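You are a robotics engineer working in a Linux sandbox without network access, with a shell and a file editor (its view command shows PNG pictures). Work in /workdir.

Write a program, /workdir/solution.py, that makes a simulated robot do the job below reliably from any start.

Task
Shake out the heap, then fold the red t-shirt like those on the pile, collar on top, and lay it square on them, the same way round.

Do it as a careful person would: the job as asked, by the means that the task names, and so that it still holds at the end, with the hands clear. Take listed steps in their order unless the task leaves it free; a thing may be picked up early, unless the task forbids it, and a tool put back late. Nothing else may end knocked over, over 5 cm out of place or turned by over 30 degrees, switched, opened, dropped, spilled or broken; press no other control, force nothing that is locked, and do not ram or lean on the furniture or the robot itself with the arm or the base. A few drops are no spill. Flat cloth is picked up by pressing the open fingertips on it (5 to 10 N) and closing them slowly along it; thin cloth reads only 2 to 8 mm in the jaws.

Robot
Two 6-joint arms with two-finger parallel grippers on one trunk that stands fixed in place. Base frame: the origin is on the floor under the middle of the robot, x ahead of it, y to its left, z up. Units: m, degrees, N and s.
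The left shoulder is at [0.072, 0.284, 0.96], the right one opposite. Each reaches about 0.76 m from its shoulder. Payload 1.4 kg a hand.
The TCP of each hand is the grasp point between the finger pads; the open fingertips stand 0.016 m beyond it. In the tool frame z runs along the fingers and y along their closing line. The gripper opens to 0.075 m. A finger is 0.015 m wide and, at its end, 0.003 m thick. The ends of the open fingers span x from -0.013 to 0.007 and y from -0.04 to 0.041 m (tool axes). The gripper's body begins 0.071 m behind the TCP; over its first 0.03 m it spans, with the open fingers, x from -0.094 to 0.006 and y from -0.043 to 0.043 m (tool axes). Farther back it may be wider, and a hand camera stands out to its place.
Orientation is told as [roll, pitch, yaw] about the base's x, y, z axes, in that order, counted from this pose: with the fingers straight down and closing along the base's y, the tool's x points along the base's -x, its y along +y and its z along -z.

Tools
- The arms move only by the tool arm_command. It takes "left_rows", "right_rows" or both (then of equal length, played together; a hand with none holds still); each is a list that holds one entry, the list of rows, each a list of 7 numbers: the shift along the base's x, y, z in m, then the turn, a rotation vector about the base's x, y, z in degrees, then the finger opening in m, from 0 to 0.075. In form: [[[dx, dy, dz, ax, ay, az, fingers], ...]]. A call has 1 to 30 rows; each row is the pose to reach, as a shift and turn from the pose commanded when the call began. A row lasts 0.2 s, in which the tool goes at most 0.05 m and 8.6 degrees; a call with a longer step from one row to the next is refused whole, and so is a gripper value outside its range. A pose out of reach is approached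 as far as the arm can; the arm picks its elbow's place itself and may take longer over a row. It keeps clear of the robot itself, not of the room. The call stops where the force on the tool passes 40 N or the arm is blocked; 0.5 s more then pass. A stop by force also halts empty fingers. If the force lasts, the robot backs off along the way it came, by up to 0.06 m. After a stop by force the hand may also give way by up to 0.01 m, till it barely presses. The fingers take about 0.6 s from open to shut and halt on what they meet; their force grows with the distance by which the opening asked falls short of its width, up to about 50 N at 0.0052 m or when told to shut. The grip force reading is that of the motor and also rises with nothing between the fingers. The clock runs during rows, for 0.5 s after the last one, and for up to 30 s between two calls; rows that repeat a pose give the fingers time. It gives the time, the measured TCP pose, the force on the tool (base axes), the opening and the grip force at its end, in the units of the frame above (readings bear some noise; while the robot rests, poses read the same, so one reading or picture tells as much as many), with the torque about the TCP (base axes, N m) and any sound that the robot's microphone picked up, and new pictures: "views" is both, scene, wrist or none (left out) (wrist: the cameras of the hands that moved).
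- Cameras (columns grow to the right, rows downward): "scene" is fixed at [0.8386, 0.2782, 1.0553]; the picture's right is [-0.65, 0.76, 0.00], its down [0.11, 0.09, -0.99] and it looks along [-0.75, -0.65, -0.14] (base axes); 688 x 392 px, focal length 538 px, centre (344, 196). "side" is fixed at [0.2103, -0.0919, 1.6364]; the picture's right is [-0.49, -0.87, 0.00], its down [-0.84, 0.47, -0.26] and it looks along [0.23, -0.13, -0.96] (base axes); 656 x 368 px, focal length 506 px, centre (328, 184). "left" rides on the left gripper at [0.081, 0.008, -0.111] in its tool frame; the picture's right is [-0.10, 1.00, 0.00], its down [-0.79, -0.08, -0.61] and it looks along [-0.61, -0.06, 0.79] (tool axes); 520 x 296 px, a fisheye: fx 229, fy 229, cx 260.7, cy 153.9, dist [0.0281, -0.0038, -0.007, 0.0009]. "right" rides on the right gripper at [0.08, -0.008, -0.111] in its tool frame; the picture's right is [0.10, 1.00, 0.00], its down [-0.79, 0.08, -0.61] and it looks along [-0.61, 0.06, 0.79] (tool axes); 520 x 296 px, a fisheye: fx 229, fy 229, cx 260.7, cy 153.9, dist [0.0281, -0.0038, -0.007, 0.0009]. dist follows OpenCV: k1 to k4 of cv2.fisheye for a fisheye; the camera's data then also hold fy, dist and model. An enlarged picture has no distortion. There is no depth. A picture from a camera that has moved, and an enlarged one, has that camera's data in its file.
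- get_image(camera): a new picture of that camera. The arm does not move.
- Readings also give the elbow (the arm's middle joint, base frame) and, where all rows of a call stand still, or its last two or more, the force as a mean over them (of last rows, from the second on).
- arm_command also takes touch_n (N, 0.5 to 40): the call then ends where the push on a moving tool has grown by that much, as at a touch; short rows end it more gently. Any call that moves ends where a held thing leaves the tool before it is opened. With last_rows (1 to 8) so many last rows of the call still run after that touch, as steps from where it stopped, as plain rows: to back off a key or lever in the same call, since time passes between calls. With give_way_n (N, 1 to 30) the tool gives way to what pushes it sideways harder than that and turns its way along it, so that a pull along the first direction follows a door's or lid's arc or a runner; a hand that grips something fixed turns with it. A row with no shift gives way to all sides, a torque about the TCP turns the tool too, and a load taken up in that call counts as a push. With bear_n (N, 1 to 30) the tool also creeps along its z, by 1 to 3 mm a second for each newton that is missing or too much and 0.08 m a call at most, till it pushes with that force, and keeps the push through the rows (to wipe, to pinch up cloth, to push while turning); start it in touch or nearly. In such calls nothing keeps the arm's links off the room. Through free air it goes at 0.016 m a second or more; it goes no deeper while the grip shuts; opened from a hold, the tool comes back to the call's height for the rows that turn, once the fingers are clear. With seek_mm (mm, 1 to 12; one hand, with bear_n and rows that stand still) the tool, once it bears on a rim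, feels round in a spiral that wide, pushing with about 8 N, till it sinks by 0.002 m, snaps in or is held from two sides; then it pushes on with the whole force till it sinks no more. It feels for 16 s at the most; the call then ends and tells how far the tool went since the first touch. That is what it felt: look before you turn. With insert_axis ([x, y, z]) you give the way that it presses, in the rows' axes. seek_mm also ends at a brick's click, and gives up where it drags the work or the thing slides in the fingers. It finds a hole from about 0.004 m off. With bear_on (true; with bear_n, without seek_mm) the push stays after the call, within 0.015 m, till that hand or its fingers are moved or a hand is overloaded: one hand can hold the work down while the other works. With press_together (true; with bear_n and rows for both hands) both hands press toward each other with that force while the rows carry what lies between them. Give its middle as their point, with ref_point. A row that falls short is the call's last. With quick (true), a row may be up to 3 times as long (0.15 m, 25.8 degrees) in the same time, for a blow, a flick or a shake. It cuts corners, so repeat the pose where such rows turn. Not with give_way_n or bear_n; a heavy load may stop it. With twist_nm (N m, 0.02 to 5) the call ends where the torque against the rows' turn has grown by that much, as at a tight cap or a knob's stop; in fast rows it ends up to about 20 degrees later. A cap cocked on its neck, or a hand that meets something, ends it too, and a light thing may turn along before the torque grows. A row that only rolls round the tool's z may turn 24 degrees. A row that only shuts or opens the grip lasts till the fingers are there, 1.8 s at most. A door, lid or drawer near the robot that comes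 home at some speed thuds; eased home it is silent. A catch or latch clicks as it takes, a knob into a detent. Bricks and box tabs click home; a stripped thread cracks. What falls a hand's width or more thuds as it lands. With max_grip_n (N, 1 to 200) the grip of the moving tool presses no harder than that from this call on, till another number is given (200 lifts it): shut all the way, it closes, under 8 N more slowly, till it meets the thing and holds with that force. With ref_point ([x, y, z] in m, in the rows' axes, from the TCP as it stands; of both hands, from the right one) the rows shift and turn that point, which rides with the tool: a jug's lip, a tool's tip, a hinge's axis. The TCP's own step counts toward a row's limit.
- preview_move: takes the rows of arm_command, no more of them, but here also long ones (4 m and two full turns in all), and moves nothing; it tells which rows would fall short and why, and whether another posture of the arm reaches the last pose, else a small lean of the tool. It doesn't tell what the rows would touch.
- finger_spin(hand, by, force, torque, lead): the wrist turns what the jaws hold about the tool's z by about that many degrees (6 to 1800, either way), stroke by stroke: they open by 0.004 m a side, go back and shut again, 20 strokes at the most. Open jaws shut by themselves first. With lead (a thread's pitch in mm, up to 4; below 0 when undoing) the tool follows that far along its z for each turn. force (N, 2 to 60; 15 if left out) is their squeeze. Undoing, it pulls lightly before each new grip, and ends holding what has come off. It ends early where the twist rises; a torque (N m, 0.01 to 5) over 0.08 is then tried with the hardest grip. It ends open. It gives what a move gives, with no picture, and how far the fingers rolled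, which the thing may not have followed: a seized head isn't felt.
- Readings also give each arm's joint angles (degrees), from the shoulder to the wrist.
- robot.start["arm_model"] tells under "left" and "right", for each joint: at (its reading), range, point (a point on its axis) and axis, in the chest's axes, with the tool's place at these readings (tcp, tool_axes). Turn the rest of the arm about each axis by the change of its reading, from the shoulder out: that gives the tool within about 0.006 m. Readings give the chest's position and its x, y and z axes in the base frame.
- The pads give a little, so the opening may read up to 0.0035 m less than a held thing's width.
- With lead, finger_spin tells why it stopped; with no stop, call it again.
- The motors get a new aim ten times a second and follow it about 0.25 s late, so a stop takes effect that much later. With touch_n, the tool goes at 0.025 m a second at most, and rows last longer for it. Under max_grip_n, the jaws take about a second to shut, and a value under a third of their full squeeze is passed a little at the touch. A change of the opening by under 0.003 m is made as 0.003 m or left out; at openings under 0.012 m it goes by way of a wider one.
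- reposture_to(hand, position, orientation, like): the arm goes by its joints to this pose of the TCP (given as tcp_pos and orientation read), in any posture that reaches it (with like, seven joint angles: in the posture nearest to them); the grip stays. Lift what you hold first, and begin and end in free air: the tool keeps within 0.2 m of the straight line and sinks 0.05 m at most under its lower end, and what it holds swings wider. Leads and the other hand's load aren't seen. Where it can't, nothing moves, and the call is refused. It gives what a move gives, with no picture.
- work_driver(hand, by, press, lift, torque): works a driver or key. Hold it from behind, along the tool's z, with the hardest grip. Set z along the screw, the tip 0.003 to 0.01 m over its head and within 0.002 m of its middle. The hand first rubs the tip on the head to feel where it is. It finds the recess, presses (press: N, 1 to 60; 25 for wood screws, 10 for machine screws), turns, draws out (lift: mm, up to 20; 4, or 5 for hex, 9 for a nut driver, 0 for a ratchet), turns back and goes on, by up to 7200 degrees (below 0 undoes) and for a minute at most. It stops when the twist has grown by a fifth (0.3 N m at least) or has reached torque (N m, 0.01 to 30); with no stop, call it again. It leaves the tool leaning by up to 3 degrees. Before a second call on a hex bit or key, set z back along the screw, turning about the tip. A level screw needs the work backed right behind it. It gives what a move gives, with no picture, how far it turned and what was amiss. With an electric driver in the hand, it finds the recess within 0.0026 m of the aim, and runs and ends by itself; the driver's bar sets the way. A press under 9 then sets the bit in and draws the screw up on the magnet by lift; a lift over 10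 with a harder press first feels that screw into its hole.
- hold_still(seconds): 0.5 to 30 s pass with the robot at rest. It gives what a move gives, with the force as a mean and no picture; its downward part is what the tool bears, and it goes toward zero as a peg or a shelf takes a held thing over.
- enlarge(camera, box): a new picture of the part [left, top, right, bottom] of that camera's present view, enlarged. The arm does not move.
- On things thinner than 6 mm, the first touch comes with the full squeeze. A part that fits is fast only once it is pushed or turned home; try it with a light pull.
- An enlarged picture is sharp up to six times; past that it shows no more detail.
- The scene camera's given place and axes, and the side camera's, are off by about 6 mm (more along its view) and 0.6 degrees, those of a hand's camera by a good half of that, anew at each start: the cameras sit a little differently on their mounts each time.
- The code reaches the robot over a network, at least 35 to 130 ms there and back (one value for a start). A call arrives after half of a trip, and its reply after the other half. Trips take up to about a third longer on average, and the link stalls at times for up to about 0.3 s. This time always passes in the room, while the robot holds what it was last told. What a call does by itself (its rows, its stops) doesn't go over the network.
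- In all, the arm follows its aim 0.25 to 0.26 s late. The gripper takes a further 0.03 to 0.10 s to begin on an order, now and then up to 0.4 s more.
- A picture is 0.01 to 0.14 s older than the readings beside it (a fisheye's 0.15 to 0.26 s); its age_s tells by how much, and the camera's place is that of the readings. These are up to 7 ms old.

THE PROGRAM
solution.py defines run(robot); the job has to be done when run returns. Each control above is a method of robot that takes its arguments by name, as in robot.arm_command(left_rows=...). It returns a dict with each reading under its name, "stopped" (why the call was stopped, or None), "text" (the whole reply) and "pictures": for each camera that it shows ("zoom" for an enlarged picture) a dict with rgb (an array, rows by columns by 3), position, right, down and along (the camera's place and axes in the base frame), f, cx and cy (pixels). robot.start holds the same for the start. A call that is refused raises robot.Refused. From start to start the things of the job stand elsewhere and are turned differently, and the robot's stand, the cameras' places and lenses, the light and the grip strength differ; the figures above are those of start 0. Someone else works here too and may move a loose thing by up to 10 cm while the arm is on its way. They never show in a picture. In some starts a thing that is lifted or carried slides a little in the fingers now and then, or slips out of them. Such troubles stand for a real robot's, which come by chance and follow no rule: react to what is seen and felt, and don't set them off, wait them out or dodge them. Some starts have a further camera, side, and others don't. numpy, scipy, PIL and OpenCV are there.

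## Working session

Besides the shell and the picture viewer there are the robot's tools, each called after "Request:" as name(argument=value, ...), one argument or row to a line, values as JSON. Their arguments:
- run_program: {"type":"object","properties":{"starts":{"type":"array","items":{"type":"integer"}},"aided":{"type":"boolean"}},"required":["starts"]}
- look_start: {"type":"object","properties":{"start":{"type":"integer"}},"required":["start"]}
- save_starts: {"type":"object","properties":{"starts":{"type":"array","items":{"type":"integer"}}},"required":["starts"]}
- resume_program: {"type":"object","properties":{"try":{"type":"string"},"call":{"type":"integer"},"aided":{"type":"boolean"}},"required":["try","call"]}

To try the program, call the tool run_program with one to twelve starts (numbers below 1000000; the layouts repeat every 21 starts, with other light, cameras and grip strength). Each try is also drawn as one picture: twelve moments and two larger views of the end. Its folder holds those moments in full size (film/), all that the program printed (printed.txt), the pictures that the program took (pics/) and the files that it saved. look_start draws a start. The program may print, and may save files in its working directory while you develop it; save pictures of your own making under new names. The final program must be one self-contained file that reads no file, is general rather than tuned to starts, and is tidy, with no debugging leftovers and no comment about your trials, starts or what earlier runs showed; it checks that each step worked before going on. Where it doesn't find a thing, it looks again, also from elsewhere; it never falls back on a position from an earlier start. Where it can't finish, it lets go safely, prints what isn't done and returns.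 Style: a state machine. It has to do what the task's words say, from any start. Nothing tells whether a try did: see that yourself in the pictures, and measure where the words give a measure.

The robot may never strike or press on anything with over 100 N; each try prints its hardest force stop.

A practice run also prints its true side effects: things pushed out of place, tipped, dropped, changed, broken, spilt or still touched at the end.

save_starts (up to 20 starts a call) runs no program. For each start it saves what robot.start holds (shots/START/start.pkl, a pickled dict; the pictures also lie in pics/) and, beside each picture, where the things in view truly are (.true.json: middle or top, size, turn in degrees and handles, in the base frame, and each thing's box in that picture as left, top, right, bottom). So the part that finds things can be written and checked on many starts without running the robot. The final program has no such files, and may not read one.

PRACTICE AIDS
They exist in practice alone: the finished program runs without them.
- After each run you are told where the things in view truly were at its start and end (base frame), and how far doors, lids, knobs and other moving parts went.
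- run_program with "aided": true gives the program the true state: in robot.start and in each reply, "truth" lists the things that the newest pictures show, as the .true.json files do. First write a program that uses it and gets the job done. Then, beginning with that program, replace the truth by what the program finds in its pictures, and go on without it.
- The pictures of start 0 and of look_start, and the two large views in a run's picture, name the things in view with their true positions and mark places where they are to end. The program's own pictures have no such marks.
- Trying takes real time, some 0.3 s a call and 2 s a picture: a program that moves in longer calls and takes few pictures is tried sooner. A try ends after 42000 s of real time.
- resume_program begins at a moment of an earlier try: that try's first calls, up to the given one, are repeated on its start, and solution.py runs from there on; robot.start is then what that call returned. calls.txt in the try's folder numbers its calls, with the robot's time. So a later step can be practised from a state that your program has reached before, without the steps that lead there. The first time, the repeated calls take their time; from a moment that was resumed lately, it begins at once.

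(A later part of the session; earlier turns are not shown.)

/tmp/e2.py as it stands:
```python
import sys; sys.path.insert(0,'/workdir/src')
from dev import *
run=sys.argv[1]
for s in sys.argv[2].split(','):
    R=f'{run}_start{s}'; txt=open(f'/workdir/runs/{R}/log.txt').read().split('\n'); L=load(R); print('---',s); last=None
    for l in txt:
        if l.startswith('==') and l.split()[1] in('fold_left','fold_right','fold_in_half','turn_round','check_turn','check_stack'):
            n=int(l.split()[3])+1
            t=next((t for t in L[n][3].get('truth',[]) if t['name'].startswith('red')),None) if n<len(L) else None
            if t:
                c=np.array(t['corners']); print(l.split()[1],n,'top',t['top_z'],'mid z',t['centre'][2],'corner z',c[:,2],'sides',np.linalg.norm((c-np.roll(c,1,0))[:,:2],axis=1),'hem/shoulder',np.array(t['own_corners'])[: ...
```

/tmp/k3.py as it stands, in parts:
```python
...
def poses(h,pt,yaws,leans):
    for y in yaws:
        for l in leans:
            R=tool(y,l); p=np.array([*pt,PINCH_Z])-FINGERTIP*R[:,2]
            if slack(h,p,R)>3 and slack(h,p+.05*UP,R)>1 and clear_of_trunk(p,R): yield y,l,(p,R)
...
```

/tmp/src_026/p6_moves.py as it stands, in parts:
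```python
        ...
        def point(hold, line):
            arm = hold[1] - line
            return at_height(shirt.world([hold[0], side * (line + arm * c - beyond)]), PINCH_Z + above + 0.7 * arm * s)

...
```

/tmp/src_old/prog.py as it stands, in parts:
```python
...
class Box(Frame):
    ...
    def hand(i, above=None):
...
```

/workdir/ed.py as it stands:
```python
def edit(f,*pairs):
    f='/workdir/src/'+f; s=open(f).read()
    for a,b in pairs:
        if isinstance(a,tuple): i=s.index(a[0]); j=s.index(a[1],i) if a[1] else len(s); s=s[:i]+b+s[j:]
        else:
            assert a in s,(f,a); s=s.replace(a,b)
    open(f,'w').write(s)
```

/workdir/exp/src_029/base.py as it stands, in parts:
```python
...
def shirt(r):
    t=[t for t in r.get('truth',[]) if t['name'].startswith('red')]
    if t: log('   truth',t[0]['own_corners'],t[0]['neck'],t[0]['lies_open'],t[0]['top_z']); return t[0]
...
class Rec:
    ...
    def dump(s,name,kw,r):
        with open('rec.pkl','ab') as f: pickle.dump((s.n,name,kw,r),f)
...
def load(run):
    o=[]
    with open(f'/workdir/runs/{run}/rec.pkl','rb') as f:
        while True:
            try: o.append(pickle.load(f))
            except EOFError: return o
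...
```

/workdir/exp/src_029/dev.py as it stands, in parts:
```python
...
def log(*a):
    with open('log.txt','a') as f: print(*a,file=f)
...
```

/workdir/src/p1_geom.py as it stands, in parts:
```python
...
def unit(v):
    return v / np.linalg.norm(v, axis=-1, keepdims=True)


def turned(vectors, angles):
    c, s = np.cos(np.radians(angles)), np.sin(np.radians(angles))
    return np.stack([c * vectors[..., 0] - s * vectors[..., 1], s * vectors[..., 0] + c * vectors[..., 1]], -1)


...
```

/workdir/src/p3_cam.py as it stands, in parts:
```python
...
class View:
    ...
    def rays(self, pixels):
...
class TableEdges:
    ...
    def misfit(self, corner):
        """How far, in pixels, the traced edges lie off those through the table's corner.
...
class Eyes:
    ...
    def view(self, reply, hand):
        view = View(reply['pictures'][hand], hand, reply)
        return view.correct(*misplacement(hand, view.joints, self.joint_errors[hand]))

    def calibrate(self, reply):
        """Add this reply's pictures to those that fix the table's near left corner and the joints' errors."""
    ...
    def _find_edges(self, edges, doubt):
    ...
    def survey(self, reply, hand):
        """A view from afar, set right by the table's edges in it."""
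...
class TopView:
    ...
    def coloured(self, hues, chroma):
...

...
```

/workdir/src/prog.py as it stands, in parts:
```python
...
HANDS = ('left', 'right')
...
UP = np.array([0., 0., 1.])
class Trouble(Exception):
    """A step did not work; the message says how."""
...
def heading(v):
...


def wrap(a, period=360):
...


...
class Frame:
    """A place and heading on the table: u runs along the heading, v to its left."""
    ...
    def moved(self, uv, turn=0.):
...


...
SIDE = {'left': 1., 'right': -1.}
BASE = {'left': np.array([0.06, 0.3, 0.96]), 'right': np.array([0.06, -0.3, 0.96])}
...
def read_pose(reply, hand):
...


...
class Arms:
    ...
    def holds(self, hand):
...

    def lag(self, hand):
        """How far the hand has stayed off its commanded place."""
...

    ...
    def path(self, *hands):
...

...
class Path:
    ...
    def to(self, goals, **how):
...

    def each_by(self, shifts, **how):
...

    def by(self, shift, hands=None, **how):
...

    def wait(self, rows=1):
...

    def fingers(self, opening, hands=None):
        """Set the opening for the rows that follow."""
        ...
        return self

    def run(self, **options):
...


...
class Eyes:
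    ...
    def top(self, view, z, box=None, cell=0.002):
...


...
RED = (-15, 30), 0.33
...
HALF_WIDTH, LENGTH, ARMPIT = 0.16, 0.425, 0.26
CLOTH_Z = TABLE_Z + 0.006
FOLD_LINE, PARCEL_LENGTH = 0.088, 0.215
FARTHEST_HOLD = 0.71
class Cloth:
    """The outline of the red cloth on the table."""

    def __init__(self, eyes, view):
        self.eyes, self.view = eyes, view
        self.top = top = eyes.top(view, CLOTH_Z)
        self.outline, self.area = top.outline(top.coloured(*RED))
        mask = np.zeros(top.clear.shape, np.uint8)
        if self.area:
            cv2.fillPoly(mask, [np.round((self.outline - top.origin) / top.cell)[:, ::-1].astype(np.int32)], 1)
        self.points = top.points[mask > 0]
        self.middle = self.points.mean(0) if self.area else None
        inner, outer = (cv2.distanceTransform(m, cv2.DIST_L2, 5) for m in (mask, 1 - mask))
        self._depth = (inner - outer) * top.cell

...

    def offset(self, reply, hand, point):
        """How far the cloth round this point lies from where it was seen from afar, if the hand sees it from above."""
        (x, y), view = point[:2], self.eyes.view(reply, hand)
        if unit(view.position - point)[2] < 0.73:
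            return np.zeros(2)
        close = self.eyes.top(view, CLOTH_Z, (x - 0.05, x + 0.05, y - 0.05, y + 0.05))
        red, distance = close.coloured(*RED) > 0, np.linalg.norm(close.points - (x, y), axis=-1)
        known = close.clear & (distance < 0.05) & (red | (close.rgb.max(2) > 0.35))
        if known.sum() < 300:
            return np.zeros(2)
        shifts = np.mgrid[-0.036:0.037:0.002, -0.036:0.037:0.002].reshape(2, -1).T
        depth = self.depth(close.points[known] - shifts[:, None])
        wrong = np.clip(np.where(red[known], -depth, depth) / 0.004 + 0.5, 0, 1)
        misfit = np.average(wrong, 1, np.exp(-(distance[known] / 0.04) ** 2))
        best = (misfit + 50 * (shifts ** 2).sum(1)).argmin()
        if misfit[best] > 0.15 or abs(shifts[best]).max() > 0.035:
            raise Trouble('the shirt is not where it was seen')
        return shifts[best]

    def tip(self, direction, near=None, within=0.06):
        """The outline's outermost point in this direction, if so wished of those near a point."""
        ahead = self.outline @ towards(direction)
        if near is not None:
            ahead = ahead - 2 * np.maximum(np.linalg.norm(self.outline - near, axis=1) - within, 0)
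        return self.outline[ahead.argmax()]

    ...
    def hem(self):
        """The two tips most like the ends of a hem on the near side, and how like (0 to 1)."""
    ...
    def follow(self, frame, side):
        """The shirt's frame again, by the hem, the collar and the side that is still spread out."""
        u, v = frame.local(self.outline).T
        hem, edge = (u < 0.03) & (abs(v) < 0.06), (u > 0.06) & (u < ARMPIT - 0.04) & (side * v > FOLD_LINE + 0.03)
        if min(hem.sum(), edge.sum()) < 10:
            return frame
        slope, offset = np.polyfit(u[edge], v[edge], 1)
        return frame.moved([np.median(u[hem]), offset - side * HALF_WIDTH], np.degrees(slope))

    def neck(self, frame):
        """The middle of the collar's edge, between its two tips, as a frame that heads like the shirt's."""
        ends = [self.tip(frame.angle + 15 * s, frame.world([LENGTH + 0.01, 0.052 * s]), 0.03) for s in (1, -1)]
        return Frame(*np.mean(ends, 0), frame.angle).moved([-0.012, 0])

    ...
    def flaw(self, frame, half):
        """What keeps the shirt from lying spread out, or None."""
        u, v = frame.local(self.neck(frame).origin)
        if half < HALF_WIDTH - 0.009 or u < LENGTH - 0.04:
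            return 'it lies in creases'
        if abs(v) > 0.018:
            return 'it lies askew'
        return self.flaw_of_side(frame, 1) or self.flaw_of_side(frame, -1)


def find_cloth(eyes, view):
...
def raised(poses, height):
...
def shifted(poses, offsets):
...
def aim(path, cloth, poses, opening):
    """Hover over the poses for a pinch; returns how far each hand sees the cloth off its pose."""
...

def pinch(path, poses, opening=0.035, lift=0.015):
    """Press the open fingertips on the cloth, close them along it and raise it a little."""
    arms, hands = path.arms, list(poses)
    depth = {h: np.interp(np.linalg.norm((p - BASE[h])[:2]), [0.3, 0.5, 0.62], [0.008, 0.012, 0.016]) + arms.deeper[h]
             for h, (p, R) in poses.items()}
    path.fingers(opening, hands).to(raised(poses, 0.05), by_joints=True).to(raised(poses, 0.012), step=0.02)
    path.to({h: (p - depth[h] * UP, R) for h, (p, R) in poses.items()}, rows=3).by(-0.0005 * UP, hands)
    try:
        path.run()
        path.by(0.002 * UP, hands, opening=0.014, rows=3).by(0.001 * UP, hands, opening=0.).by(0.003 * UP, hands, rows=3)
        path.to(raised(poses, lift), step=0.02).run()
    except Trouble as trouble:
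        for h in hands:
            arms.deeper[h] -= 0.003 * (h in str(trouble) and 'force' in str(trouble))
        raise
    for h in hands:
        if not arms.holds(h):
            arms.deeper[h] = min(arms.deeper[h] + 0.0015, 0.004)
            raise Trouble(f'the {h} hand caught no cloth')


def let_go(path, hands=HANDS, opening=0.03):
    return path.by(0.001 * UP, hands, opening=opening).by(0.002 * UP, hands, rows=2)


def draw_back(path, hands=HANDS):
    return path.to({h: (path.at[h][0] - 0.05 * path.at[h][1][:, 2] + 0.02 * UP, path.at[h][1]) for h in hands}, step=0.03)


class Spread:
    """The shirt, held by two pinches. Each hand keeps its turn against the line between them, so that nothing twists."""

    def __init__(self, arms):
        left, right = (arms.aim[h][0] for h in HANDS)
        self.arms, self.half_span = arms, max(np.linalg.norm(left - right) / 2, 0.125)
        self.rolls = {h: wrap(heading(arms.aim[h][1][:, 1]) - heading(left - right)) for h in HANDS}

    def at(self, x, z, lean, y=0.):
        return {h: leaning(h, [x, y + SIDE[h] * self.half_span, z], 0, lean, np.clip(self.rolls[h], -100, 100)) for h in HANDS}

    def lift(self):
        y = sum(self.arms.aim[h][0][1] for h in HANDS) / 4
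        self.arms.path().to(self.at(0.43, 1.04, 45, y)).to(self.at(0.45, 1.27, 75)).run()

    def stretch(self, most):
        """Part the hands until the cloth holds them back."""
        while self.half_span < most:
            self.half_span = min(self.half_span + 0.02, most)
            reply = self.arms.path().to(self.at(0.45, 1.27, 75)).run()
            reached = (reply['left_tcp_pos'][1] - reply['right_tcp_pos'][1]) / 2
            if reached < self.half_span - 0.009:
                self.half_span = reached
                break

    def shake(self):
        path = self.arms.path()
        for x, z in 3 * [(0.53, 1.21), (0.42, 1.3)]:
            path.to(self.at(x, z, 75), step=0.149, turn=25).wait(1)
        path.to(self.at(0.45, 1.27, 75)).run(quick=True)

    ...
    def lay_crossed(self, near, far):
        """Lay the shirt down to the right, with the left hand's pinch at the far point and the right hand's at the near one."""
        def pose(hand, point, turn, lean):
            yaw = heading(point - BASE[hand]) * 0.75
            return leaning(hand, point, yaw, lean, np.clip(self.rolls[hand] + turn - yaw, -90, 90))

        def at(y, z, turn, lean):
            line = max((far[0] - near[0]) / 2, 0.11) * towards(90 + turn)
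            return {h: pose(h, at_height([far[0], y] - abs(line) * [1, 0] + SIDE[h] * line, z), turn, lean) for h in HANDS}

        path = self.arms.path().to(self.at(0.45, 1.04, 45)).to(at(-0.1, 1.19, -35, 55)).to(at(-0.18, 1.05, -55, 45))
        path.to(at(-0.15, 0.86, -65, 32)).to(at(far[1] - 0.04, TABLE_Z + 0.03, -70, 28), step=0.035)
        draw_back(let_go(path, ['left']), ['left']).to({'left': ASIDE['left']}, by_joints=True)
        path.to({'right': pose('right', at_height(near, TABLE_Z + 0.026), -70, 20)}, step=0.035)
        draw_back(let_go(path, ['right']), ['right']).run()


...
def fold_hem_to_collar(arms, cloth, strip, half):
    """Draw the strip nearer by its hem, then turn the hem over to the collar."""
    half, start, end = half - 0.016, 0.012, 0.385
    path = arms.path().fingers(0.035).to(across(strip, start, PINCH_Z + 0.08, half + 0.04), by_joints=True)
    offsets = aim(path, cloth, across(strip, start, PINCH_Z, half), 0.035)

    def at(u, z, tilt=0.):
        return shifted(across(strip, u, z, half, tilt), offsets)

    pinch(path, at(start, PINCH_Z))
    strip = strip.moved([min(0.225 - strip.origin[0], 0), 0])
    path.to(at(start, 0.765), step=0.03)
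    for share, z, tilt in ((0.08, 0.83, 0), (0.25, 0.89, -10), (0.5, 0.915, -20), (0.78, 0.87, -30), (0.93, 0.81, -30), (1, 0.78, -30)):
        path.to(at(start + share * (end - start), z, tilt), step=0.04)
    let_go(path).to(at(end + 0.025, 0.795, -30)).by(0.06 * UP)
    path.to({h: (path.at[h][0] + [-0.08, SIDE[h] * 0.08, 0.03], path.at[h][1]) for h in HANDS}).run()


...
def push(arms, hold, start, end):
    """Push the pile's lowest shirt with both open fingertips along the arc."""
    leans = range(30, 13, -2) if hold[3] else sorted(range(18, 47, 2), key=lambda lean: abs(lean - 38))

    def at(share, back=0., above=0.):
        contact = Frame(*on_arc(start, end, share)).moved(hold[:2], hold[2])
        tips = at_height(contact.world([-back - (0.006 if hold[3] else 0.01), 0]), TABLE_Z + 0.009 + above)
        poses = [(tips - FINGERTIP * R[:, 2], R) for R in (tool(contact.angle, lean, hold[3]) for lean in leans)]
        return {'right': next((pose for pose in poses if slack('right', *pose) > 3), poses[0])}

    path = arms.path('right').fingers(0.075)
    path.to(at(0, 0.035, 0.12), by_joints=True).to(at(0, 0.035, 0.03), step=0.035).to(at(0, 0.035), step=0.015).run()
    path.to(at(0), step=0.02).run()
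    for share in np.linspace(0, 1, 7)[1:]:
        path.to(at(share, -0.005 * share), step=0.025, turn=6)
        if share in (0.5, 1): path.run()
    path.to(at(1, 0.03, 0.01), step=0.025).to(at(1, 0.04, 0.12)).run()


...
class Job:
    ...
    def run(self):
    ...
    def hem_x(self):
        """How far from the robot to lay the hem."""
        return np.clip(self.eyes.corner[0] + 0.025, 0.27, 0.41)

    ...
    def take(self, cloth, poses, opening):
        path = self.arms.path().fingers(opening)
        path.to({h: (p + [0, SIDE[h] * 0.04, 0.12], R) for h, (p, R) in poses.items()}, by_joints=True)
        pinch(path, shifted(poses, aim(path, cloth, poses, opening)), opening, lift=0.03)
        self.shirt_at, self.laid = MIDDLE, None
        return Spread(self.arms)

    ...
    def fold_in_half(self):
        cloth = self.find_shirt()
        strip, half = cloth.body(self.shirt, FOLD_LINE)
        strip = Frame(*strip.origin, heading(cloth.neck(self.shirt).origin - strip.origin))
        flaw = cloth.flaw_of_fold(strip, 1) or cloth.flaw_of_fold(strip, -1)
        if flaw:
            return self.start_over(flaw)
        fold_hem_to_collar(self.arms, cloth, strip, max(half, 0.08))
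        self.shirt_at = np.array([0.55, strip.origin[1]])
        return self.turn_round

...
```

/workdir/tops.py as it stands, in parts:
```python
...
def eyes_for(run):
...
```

```bash
cd /workdir; cat > /tmp/c31.py <<'EOF'
import sys,glob,pickle; sys.path.insert(0,'/workdir')
from tops import *
X=pickle.load(open('/tmp/j2.pkl','rb'))
for R in ['028_start46','028_start60','029_start63','029_start67','029_start70','029_start73','028_start52']:
    E,L,k=eyes_for(R); c=lambda:((E.corner-np.round(E.corner*20)/20)*1000).round(); s=f'{R} {c()} '
    s+=' '.join('%s(%d,%d:%.1f)'%(e.view.hand[0],len(e.rays[0]),len(e.rays[1]),np.median(abs(e.misfit(E.corner)))) for e in E.seen)
    for e in E.seen: E._find_edges(e,.015)
    E.calibrate({'pictures':{}}); s+=f' retrace {c()} '
    s+=' '.join('%s(%d,%d:%.1f)'%(e.view.hand[0],len(e.rays[0]),len(e.rays[1]),np.median(abs(e.misfit(E.corner)))) for e in E.seen)
    print(s,E.joint_errors['left'].round(1),X[R,'left'][:6].round(1))
EOF
python3 /tmp/c31.py; python3 /tmp/j6.py | grep -E '^(46|60|63|67|70|73|52|corner|far)'
```

```text
028_start46 [-10.   9.] l(100,63:0.1) r(99,100:0.1) l(100,40:0.1) r(44,83:0.2) retrace [-10.   9.] l(100,58:0.1) r(100,100:0.1) l(100,38:0.1) r(46,89:0.2) [ 0.2  0.2 -0.1  0.3  2.1  0.2] [ 0.7  0.7  0.  -0.8  1.3  0.6]
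028_start60 [-8.  6.] l(89,66:0.2) r(90,77:0.4) l(100,48:0.1) r(45,88:0.2) retrace [-6.  6.] l(88,65:0.1) r(93,81:0.3) l(100,48:0.1) r(46,90:0.2) [ 1.1 -0.7  0.8 -1.4  2.3 -3.2] [ 1.3 -0.8  1.  -1.6  2.  -2.9]
029_start63 [-8.  8.] l(89,64:0.1) r(89,61:0.2) l(100,52:0.1) r(42,55:0.2) retrace [-7.  9.] l(89,57:0.2) r(89,74:0.2) l(100,51:0.1) r(41,55:0.1) [-1.   3.2 -3.4  5.3  0.4 -2.5] [-0.5  4.7 -4.7  5.7  0.5 -2.2]
029_start67 [-5. 10.] l(100,63:0.1) r(67,89:0.2) l(100,50:0.1) r(45,79:0.1) retrace [-4.  9.] l(100,56:0.1) r(100,87:0.2) l(100,48:0.1) r(42,66:0.1) [ 0.2 -0.2 -0.1 -0.2  1.7  0.4] [ 1.   0.2  0.2 -0.6  1.2  1.3]
029_start70 [-5. -3.] l(64,100:0.1) r(35,92:0.1) l(100,39:0.1) r(25,68:0.1) retrace [-5. -3.] l(64,93:0.1) r(37,92:0.1) l(100,41:0.1) r(26,68:0.1) [-0.4  0.7 -1.   1.3 -0.   0.1] [ 0.9  0.9 -4.2  3.8 -0.   1.3]
029_start73 [-4.  4.] l(100,73:0.1) r(99,95:0.1) l(100,40:0.1) r(45,96:0.1) retrace [-4.  4.] l(100,62:0.1) r(99,96:0.1) l(100,40:0.1) r(43,97:0.1) [-0.2 -0.5  0.4 -0.7 -0.2 -1.6] [ 0.7 -0.2  0.1 -1.2 -1.  -1. ]
028_start52 [3. 1.] l(98,70:0.1) r(98,93:0.1) l(100,45:0.1) r(43,84:0.1) retrace [3. 1.] l(98,61:0.1) r(98,94:0.1) l(100,44:0.1) r(43,84:0.1) [-0.3 -0.6  0.3 -0.6 -0.2 -1.9] [ 0.7 -1.1  0.4 -0.2 -1.  -1.3]
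46 [-10   4  -2   5]  | l [ 0 -2  0] [ 0 -4 -6] | r [-6 -4 -7] [-5 -6 -7]
52 [ 1 -2  5 -2]  | l [ 2 -2  3] [  1 -10   9] | r [4 1 4] [2 3 1]
60 [-11   1  -7   6]  | l [ 3 -3  3] [ 3 -6  5] | r [ 8  6 11] [8 4 4]
63 [-4  0 -8  7]  | l [-16  16 -18] [-17  12 -26] | r [-3 -1 -3] [ -3  -3 -10]
67 [-7  6 -2  5]  | l [ 0 -2  0] [-1 -8 -3] | r [-6 -5 -7] [ -7  -6 -13]
70 [-4 -4 -4 -3]  | l [-2  3 -2] [ -1 -11  10] | r [-5 -5 -4] [-4 -7 -7]
73 [-5  2  1 -1]  | l [4 1 6] [  3 -10   3] | r [3 3 4] [2 3 1]
corner old/new mean [-2.2 -1.2 -1.   0.1] sd [3.5 4.8 3.  3.2]
far tcp: sd of full fit [6.428 8.546 9.22 ] after prediction [1.288 4.528 5.749] [-0.443 -1.549 -1.689]
```

```bash
cd /workdir; cat > /tmp/o30.py <<'EOF'
import sys,glob,pickle; sys.path.insert(0,'/workdir')
from tops import *
def off(self,reply,hand,point):
    (x, y), view = point[:2], self.eyes.view(reply, hand)
    sight=unit(point-view.position)
    close = self.eyes.top(view, CLOTH_Z, (x - 0.05, x + 0.05, y - 0.05, y + 0.05))
    red, distance = close.coloured(*RED) > 0, np.linalg.norm(close.points - (x, y), axis=-1)
    known = close.clear & (distance < 0.05) & (red | (close.rgb.max(2) > 0.35))
    if known.sum() < 300: return None
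    shifts = np.mgrid[-0.046:0.047:0.002, -0.046:0.047:0.002].reshape(2, -1).T
    depth = self.depth(close.points[known] - shifts[:, None])
    wrong = np.clip(np.where(red[known], -depth, depth) / 0.004 + 0.5, 0, 1)
    misfit = np.average(wrong, 1, np.exp(-(distance[known] / 0.04) ** 2))
    best = (misfit + 50 * (shifts ** 2).sum(1)).argmin()
    a=unit(sight[:2]); return -sight[2],shifts[best]@a*1000,shifts[best]@turned(a,90)*1000,misfit[best],known.sum()
rows=[]
for d in sorted(glob.glob('runs/029_*')):
    R=d[5:]; E,L,k=eyes_for(R); n=0; st=''
    for l in open(d+'/log.txt').read().split('\n'):
        if l.startswith('#'): n=int(l[1:].split()[0])
        if 'find_cloth' in l: cn=n; cloth=None
        if l.startswith('  >'): st=l.split()[1]
        if l.startswith('    offset'):
            m=re.match(r'\s+offset (\w+) \[(.*?)\]',l); h=m[1]; p=np.array(m[2].split(),float)
            cloth=cloth or find_cloth(E,E.survey(L[cn][3],'right'))
            r=off(cloth,L[n][3],h,p); rows.append((R[-2:],n,st,h,p,r))
pickle.dump(rows,open('/tmp/o30.pkl','wb'))
for st in sorted({r[2] for r in rows}):
  for lo,hi in((0,.55),(.55,.65),(.65,.73),(.73,.8),(.8,1)):
    for h in HANDS:
        a=np.array([r[5] for r in rows if r[2]==st and r[3]==h and r[5] and lo<r[5][0]<=hi])
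        if len(a): print(st[:14].ljust(14),h[0],lo,len(a),'along %.1f±%.1f lat %.1f±%.1f misfit %.2f max %.2f'%(a[:,1].mean(),a[:,1].std(),a[:,2].mean(),a[:,2].std(),a[:,3].mean(),a[:,3].max()))
print([(r[0],r[1],r[2],r[3]) for r in rows if not r[5]])
EOF
python3 /tmp/o30.py
```

```text
cross_sleeves  l 0.55 1 along 40.4±0.0 lat -0.1±0.0 misfit 0.07 max 0.07
cross_sleeves  r 0.55 2 along 18.7±15.2 lat -7.2±5.0 misfit 0.02 max 0.02
cross_sleeves  l 0.65 2 along 6.1±2.0 lat -1.6±0.1 misfit 0.03 max 0.04
cross_sleeves  r 0.65 1 along -0.5±0.0 lat -6.0±0.0 misfit 0.01 max 0.01
cross_sleeves  l 0.73 1 along 9.9±0.0 lat 1.1±0.0 misfit 0.02 max 0.02
cross_sleeves  r 0.73 2 along -1.6±4.0 lat 3.3±0.5 misfit 0.02 max 0.02
cross_sleeves  l 0.8 2 along 11.9±1.9 lat -5.5±2.5 misfit 0.03 max 0.03
cross_sleeves  r 0.8 1 along -0.5±0.0 lat -4.0±0.0 misfit 0.02 max 0.02
fold_hem_to_co r 0.65 1 along 2.7±0.0 lat 3.6±0.0 misfit 0.01 max 0.01
fold_hem_to_co l 0.73 30 along 4.8±4.3 lat -1.5±4.8 misfit 0.02 max 0.11
fold_hem_to_co r 0.73 29 along 2.2±2.9 lat 1.3±3.1 misfit 0.01 max 0.05
fold_side      l 0.55 2 along 8.1±0.6 lat -1.4±8.0 misfit 0.03 max 0.04
fold_side      r 0.55 1 along 12.1±0.0 lat -3.7±0.0 misfit 0.02 max 0.02
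fold_side      r 0.65 1 along 16.0±0.0 lat -1.8±0.0 misfit 0.01 max 0.01
fold_side      l 0.73 4 along 1.4±6.2 lat 0.7±2.6 misfit 0.02 max 0.03
fold_side      r 0.73 5 along 2.0±16.1 lat -4.2±3.7 misfit 0.02 max 0.04
fold_side      l 0.8 15 along 4.6±6.4 lat -4.1±4.7 misfit 0.02 max 0.03
fold_side      r 0.8 16 along -1.3±4.8 lat 4.6±4.2 misfit 0.02 max 0.04
shake_by_ends  l 0 2 along 9.2±2.9 lat -2.6±1.5 misfit 0.04 max 0.07
shake_by_ends  l 0.55 4 along 8.2±7.4 lat 4.0±2.4 misfit 0.02 max 0.03
shake_by_ends  r 0.55 4 along 18.7±10.3 lat 9.3±8.6 misfit 0.03 max 0.06
shake_by_ends  l 0.65 11 along 10.8±8.5 lat -1.9±4.0 misfit 0.03 max 0.11
shake_by_ends  r 0.65 6 along 13.0±15.1 lat 0.6±8.3 misfit 0.01 max 0.02
shake_by_ends  l 0.73 2 along 13.6±5.4 lat -6.6±5.7 misfit 0.03 max 0.03
shake_by_ends  r 0.73 2 along 6.0±3.1 lat 4.5±1.2 misfit 0.01 max 0.02
shake_by_ends  l 0.8 8 along 7.7±10.3 lat -5.5±6.9 misfit 0.03 max 0.04
shake_by_ends  r 0.8 15 along 5.7±7.9 lat 0.0±5.2 misfit 0.02 max 0.04
shake_by_hem   r 0.73 1 along -4.0±0.0 lat 0.4±0.0 misfit 0.02 max 0.02
shake_by_hem   l 0.8 21 along 0.5±3.6 lat -1.2±3.8 misfit 0.02 max 0.03
shake_by_hem   r 0.8 20 along -1.1±4.3 lat 1.0±4.2 misfit 0.02 max 0.04
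[]
```

```bash
cd /workdir; grep -l cross_sleeves runs/029_*/log.txt; python3 seq.py 029 64,66,67,70,79,81 9 >/dev/null 2>&1; ls -la view/a.jpg; for s in 63 64 66 67 70 71 73 75 76 77 79 81; do echo $s $(grep -E '^==' runs/029_start$s/log.txt | awk '{print $2}' | uniq -c | awk '{printf "%s%s ", $2, ($1>1? "x"$1:"")}') ; done
```

```text
runs/029_start63/log.txt
runs/029_start67/log.txt
runs/029_start70/log.txt
runs/029_start76/log.txt
runs/029_start79/log.txt
runs/029_start81/log.txt
-rw-r--r-- 1 agent agent 579389 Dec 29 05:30 view/a.jpg
63 find_table park_trayx2 inspect_shirtx8
64 find_table park_trayx2 inspect_shirtx3 fold_left fold_right fold_in_halfx6
66 find_table park_trayx2 inspect_shirtx4 fold_left fold_right fold_in_half turn_round check_turn fetch_pilex3 stack check_stack return_pilex3 return_trayx2 finish
67 find_table park_trayx3 inspect_shirtx6 fold_left fold_right fold_in_half turn_round check_turn fetch_pilex4 stack check_stack return_pilex3 return_trayx3 finish
70 find_table park_trayx2 inspect_shirtx6 fold_left fold_right fold_in_halfx6
71 find_table park_trayx2 inspect_shirtx4 fold_left fold_right fold_in_halfx2 turn_round check_turn fetch_pilex3 stack check_stack return_pilex3 return_trayx2 finish
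73 find_table park_trayx3 inspect_shirtx3 fold_left fold_right fold_in_half turn_round check_turn fetch_pilex4 stack check_stackx2 return_pilex5 return_trayx3 finish
75 find_table park_trayx2 inspect_shirtx5 fold_left fold_rightx3 fold_in_halfx6
76 find_table park_trayx2 inspect_shirtx8 fold_left fold_right fold_in_halfx6 turn_round check_turn fetch_pilex3 stack check_stack return_pilex4 return_trayx6 finish
77 find_table park_trayx2 inspect_shirtx3 fold_leftx4 fold_rightx2
79 find_table park_trayx2 inspect_shirtx6 fold_left fold_right fold_in_half turn_round check_turn fetch_pilex4 stack check_stack return_pilex4 return_trayx3 finish
81 find_table park_trayx3 inspect_shirtx8
```

View /workdir/view/a.jpg

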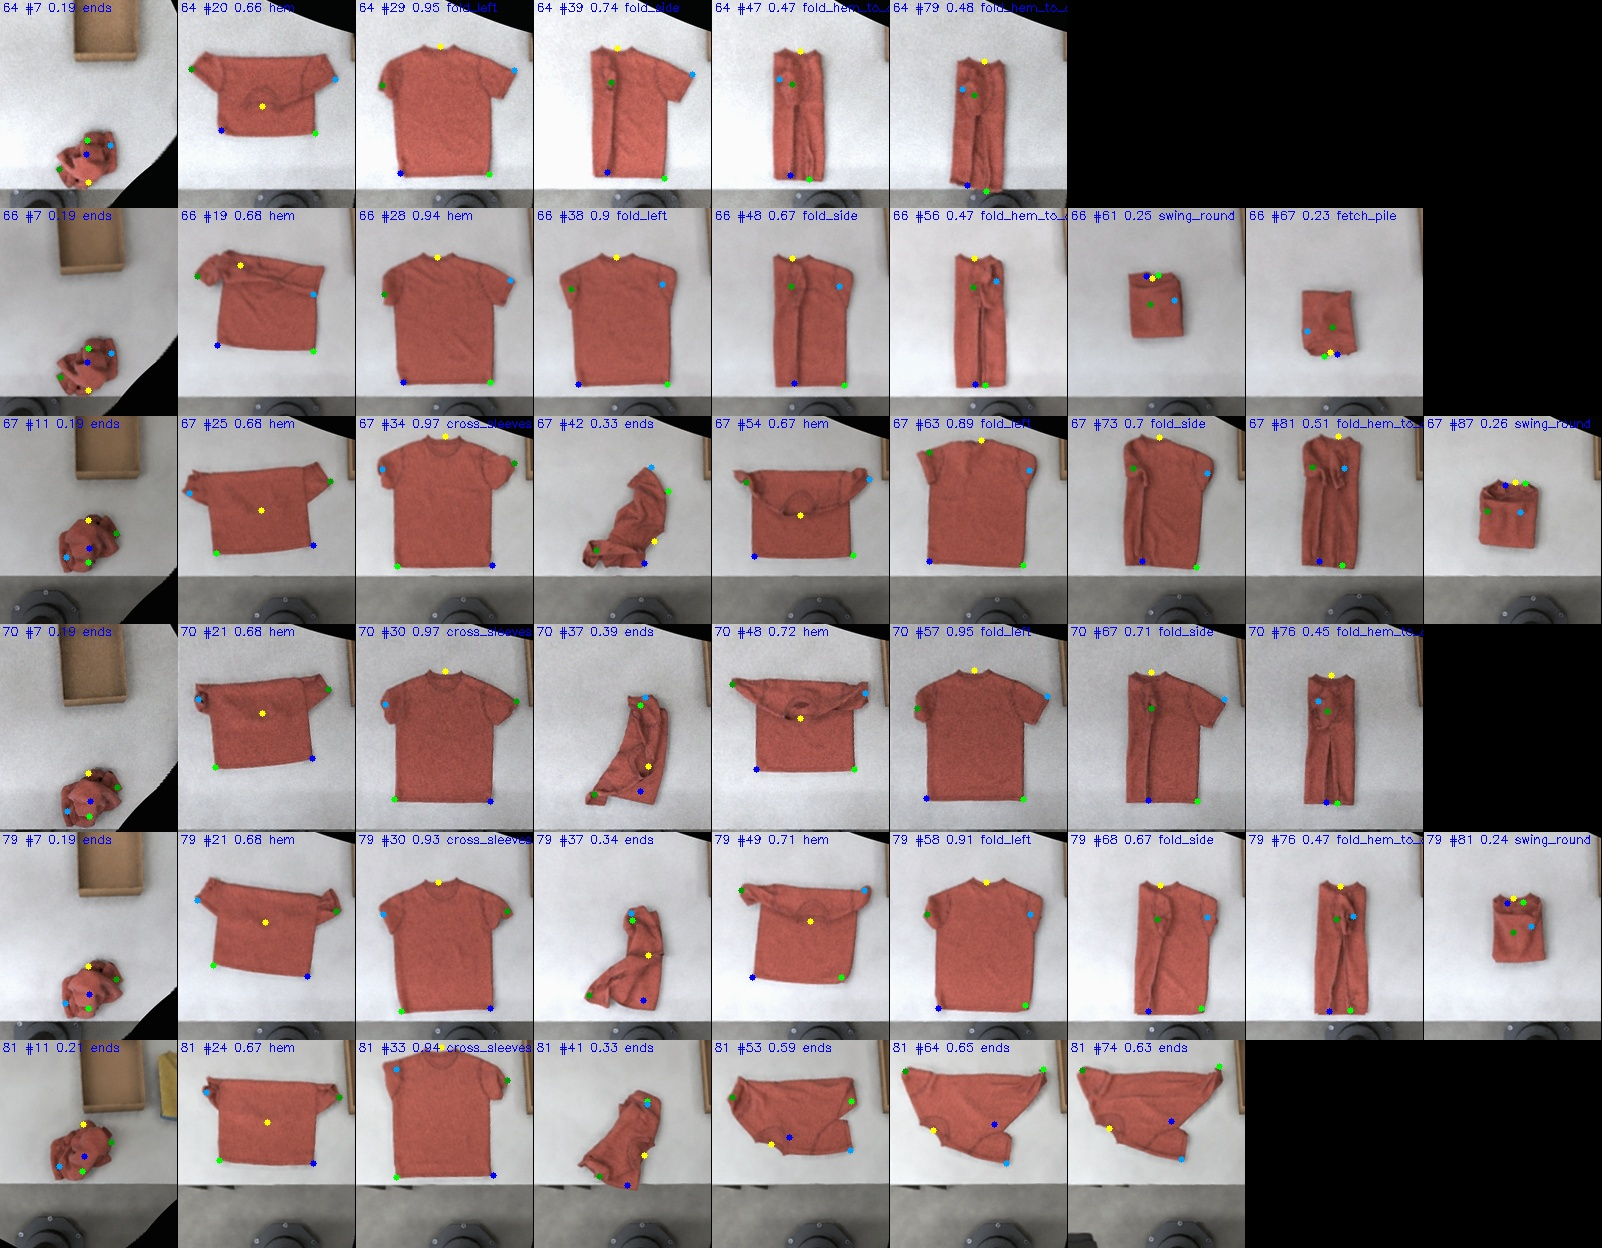

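```bash
cd /workdir; cat > /tmp/ed30b.py <<'EOF'
import sys; sys.path.insert(0,'/workdir')
from ed import edit
edit('p5_shirt.py',
('FOLD_LINE, PARCEL_LENGTH = 0.088, 0.215','FOLD_LINE, PARCEL_LENGTH = 0.093, 0.215'),
('''    """The outline of the red cloth on the table."""

    def __init__(self, eyes, view):
        self.eyes, self.view = eyes, view
        self.top = top = eyes.top(view, CLOTH_Z)
''','''    """The outline of the red cloth, whose edges lie at height z."""

    def __init__(self, eyes, view, z=CLOTH_Z):
        self.eyes, self.view = eyes, view
        self.top = top = eyes.top(view, z)
'''),
(('    def offset(','    def tip('),'''    def offset(self, reply, hand, point):
        """How far the cloth round this point lies from where it was seen from afar.

        A camera that looks at it at a slant tells only how far it lies to the side.
        """
        (x, y), view = point[:2], self.eyes.view(reply, hand)
        close = self.eyes.top(view, self.top.z, (x - 0.05, x + 0.05, y - 0.05, y + 0.05))
        red, distance = close.coloured(*RED) > 0, np.linalg.norm(close.points - (x, y), axis=-1)
        known = close.clear & (distance < 0.05) & (red | (close.rgb.max(2) > 0.35))
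        if known.sum() < 300:
            return np.zeros(2)
        shifts = np.mgrid[-0.046:0.047:0.002, -0.046:0.047:0.002].reshape(2, -1).T
        depth = self.depth(close.points[known] - shifts[:, None])
        wrong = np.clip(np.where(red[known], -depth, depth) / 0.004 + 0.5, 0, 1)
        misfit = np.average(wrong, 1, np.exp(-(distance[known] / 0.04) ** 2))
        best = (misfit + 50 * (shifts ** 2).sum(1)).argmin()
        sight = unit(view.position - point)
        ahead, doubt = unit(sight[:2]), np.interp(sight[2], [0.65, 0.8], [1, 0.1])
        shift = shifts[best] - doubt * (shifts[best] @ ahead) * ahead
        if misfit[best] > 0.2 or np.linalg.norm(shift) > 0.04:
            raise Trouble('the shirt is not where it was seen')
        return shift

'''),
(('''        if min(hem.sum(), edge.sum()) < 10:''','''    def neck('''),'''        if min(hem.sum(), edge.sum()) >= 10:
            frame = frame.moved([np.median(u[hem]), np.polyfit(u[edge], v[edge], 1)[1] - side * HALF_WIDTH])
        return self.headed_for_neck(frame)

    def headed_for_neck(self, frame):
        return Frame(*frame.origin, heading(self.neck(frame).origin - frame.origin))

'''),
('if abs(v) > 0.018:','if abs(v) > 0.03:'))
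edit('p6_moves.py',
(('def pinch(','def let_go('),'''def pinch(path, poses, opening=0.035, lift=0.015):
    """Press the open fingertips on the cloth, close them along it and raise it a little.

    The arm is soft, the more so the farther it reaches: how far it stays above its command tells how hard it presses.
    """
    arms, hands = path.arms, list(poses)

    def by_reach(hand, values):
        return np.interp(np.linalg.norm((poses[hand][0] - BASE[hand])[:2]), [0.3, 0.5, 0.62], values)

    path.fingers(opening, hands).to(raised(poses, 0.05), by_joints=True).to(raised(poses, 0.012), step=0.02)
    path.to({h: (p - by_reach(h, [0.006, 0.011, 0.016]) * UP, R) for h, (p, R) in poses.items()}, rows=3).by(-0.0005 * UP, hands)
    try:
        path.run()
        missing = {h: by_reach(h, [0.008, 0.017, 0.026]) + arms.deeper[h] - arms.lag(h)[2] for h in hands}
        path.each_by({h: -np.clip(missing[h], -0.006, 0.014) * UP for h in hands})
        path.by(0.002 * UP, hands, opening=0.014, rows=3).by(0.001 * UP, hands, opening=0.).by(0.003 * UP, hands, rows=3)
        path.to(raised(poses, lift), step=0.02).run()
    except Trouble as trouble:
        for h in hands:
            arms.deeper[h] -= 0.003 * (h in str(trouble) and 'force' in str(trouble))
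        raise
    for h in hands:
        if not arms.holds(h):
            arms.deeper[h] = min(arms.deeper[h] + 0.0015, 0.004)
            raise Trouble(f'the {h} hand caught no cloth')


'''),
('''    return path.to({h: (path.at[h][0] - 0.05 * path.at[h][1][:, 2] + 0.02 * UP, path.at[h][1]) for h in hands}, step=0.03)''',
'''    return path.each_by({h: 0.02 * UP - 0.05 * path.at[h][1][:, 2] for h in hands}, step=0.03)'''),
(('''    def __init__(self, arms):
        left, right''','''    def at(self, x, z, lean'''),'''    def __init__(self, arms, poses):
        left, right = (poses[h][0] for h in HANDS)
        self.arms, self.half_span, self.taken_at = arms, max(np.linalg.norm(left - right) / 2, 0.125), (left + right) / 2
        self.rolls = {h: wrap(heading(poses[h][1][:, 1]) - heading(left - right)) for h in HANDS}

'''),
('''        y = sum(self.arms.aim[h][0][1] for h in HANDS) / 4
        self.arms.path().to(self.at(0.43, 1.04, 45, y))''','''        self.arms.path().to(self.at(0.43, 1.04, 45, self.taken_at[1] / 2))'''),
(('''            reply = self.arms.path().to(self.at(0.45, 1.27, 75)).run()''','''    def shake('''),'''            self.arms.path().to(self.at(0.45, 1.27, 75)).run()
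            held_back = (self.arms.lag('right') - self.arms.lag('left'))[1] / 2
            if held_back > 0.009:
                self.half_span -= held_back
                break

'''),
('step=0.149, turn=25).wait(1)','step=0.1495, turn=25).wait(1)'),
('''        path = self.arms.path().to(self.at(0.45, 1.04, 45)).to(at(-0.1, 1.19, -35, 55)).to(at(-0.18, 1.05, -55, 45))
        path.to(at(-0.15, 0.86, -65, 32))''','''        hem_x = max(near[0], 0.38)
        path = self.arms.path().to(self.at(0.45, 1.04, 45)).to(self.at(hem_x, 1.15, 55, -0.15)).wait(1)
        path.to(self.at(hem_x, 0.98, 40, -0.15)).to(at(-0.15, 0.86, -65, 32))'''),
('''    path.to({h: (path.at[h][0] + [-0.08, SIDE[h] * 0.08, 0.03], path.at[h][1]) for h in HANDS}).run()''',
'''    path.each_by({h: np.array([-0.08, SIDE[h] * 0.08, 0.03]) for h in HANDS}).run()'''))
edit('p7_slide.py',("        if share in (0.5, 1): path.run()\n",''))
edit('p8_job.py',
('''        pinch(path, shifted(poses, aim(path, cloth, poses, opening)), opening, lift=0.03)
''','''        poses = shifted(poses, aim(path, cloth, poses, opening))
        pinch(path, poses, opening, lift=0.03)
'''),
('return Spread(self.arms)','return Spread(self.arms, poses)'),
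('np.clip(self.eyes.corner[0] + 0.025, 0.27, 0.41)','np.clip(self.eyes.corner[0] + 0.015, 0.27, 0.39)'),
('''        strip = Frame(*strip.origin, heading(cloth.neck(self.shirt).origin - strip.origin))
''','''        strip = cloth.headed_for_neck(Frame(*strip.origin, self.shirt.angle))
'''))
EOF
python3 /tmp/ed30b.py; python3 build.py; cat > /tmp/lag.py <<'EOF'
import sys,glob; sys.path.insert(0,'/workdir/src')
from dev import *
from prog import *
rows=[]
for d in sorted(glob.glob('/workdir/runs/%s_*'%sys.argv[1])):
    L=load(d.split('/')[-1]); aim={h:read_pose(L[0][3],h)[0] for h in HANDS}
    for (n,name,kw,r),(n2,name2,kw2,r2) in zip(L[1:],L[2:]):
        if name!='arm_command': continue
        for h in HANDS:
            if h+'_rows' not in kw: continue
            aim[h]=aim[h]+kw[h+'_rows'][0][-1][:3]
            if r['stopped']: aim[h]=read_pose(r,h)[0]
            if name2=='arm_command' and h+'_rows' in kw2 and kw[h+'_rows'][0][-1][6]>.02 and kw2[h+'_rows'][0][-1][6]==0 and r[h+'_tcp_pos'][2]<.79:
                p=read_pose(r,h)[0]; rows.append((np.linalg.norm((p-BASE[h])[:2]),(p-aim[h])[2]*1000,r[h+'_force'][2],r2[h+'_gripper_width']*1000,bool(r2['stopped'])))
a=np.array(rows)
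for lo in np.arange(.2,.7,.05):
    b=a[(a[:,0]>=lo)&(a[:,0]<lo+.05)]
    if len(b): print('%.2f n%d lag %.1f±%.1f F %.1f±%.1f miss %d (lags %s) stops %d'%(lo,len(b),b[:,1].mean(),b[:,1].std(),b[:,2].mean(),b[:,2].std(),(b[:,3]<.8).sum(),b[b[:,3]<.8,1].round(),b[:,4].sum()))
EOF
python3 /tmp/lag.py 029
```

```text
0.25 n9 lag -0.8±41.7 F 7.8±2.0 miss 0 (lags []) stops 0
0.30 n22 lag 60.5±98.5 F 9.1±3.4 miss 0 (lags []) stops 0
0.35 n18 lag 10.0±1.1 F 5.0±0.7 miss 0 (lags []) stops 0
0.40 n26 lag 11.4±1.9 F 4.6±0.9 miss 1 (lags [9.]) stops 0
0.45 n7 lag 13.4±1.9 F 4.7±1.3 miss 0 (lags []) stops 0
0.50 n34 lag 13.2±22.5 F 4.5±1.3 miss 0 (lags []) stops 0
0.55 n34 lag 12.0±31.0 F 4.1±1.1 miss 0 (lags []) stops 0
0.60 n36 lag 22.5±5.2 F 4.3±2.2 miss 5 (lags [25. 29. 18. 15. 15.]) stops 0
0.65 n2 lag 18.0±1.8 F 2.6±0.2 miss 0 (lags []) stops 0
```

```bash
cd /workdir; python3 /tmp/e1.py 029 66,67,71,79 ; ls runs/029_start66 runs/029_start66/film 2>/dev/null | head -30; python3 /tmp/e2.py 029 66,79
```

```text
runs/029_start66:
calls.txt
film
film.png
log.txt
pics
printed.txt
rec.pkl
solution.py

runs/029_start66/film:
00_0s.png
01_25s.png
02_47s.png
03_65s.png
04_83s.png
05_108s.png
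06_137s.png
07_166s.png
08_205s.png
09_247s.png
10_308s.png
11_359s.png
--- 66
fold_left 40 top 0.762 mid z 0.744 corner z [0.747 0.745 0.749 0.746] sides [0.373 0.371 0.362 0.296] hem/shoulder [0.746 0.745 0.741 0.741]
fold_right 48 top 0.775 mid z 0.746 corner z [0.747 0.748 0.742 0.742] sides [0.371 0.257 0.42  0.229] hem/shoulder [0.742 0.757 0.765 0.741]
fold_in_half 56 top 0.796 mid z 0.748 corner z [0.745 0.749 0.742 0.749] sides [0.406 0.151 0.425 0.159] hem/shoulder [0.757 0.757 0.765 0.755]
turn_round 61 top 0.785 mid z 0.754 corner z [0.751 0.758 0.761 0.752] sides [0.196 0.15  0.205 0.161] hem/shoulder [0.742 0.742 0.76  0.752]
check_turn 67 top 0.787 mid z 0.755 corner z [0.767 0.751 0.748 0.751] sides [0.19  0.157 0.2   0.157] hem/shoulder [0.742 0.742 0.759 0.752]
check_stack 82 top 0.83 mid z 0.799 corner z [0.789 0.793 0.806 0.826] sides [0.177 0.168 0.192 0.143] hem/shoulder [0.791 0.792 0.796 0.791]
--- 79
fold_left 60 top 0.773 mid z 0.745 corner z [0.752 0.751 0.744 0.75 ] sides [0.361 0.364 0.295 0.367] hem/shoulder [0.742 0.742 0.741 0.749]
fold_right 68 top 0.782 mid z 0.747 corner z [0.746 0.749 0.746 0.752] sides [0.254 0.422 0.227 0.361] hem/shoulder [0.742 0.76  0.759 0.749]
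fold_in_half 76 top 0.793 mid z 0.749 corner z [0.742 0.746 0.749 0.748] sides [0.41  0.146 0.422 0.171] hem/shoulder [0.76  0.761 0.756 0.763]
turn_round 81 top 0.792 mid z 0.755 corner z [0.743 0.746 0.75  0.753] sides [0.202 0.147 0.209 0.162] hem/shoulder [0.756 0.754 0.755 0.758]
check_turn 87 top 0.791 mid z 0.755 corner z [0.757 0.753 0.743 0.745] sides [0.204 0.152 0.206 0.149] hem/shoulder [0.752 0.754 0.755 0.759]
check_stack 105 top 0.828 mid z 0.8 corner z [0.795 0.788 0.819 0.815] sides [0.2   0.168 0.208 0.149] hem/shoulder [0.802 0.786 0.79  0.794]
```

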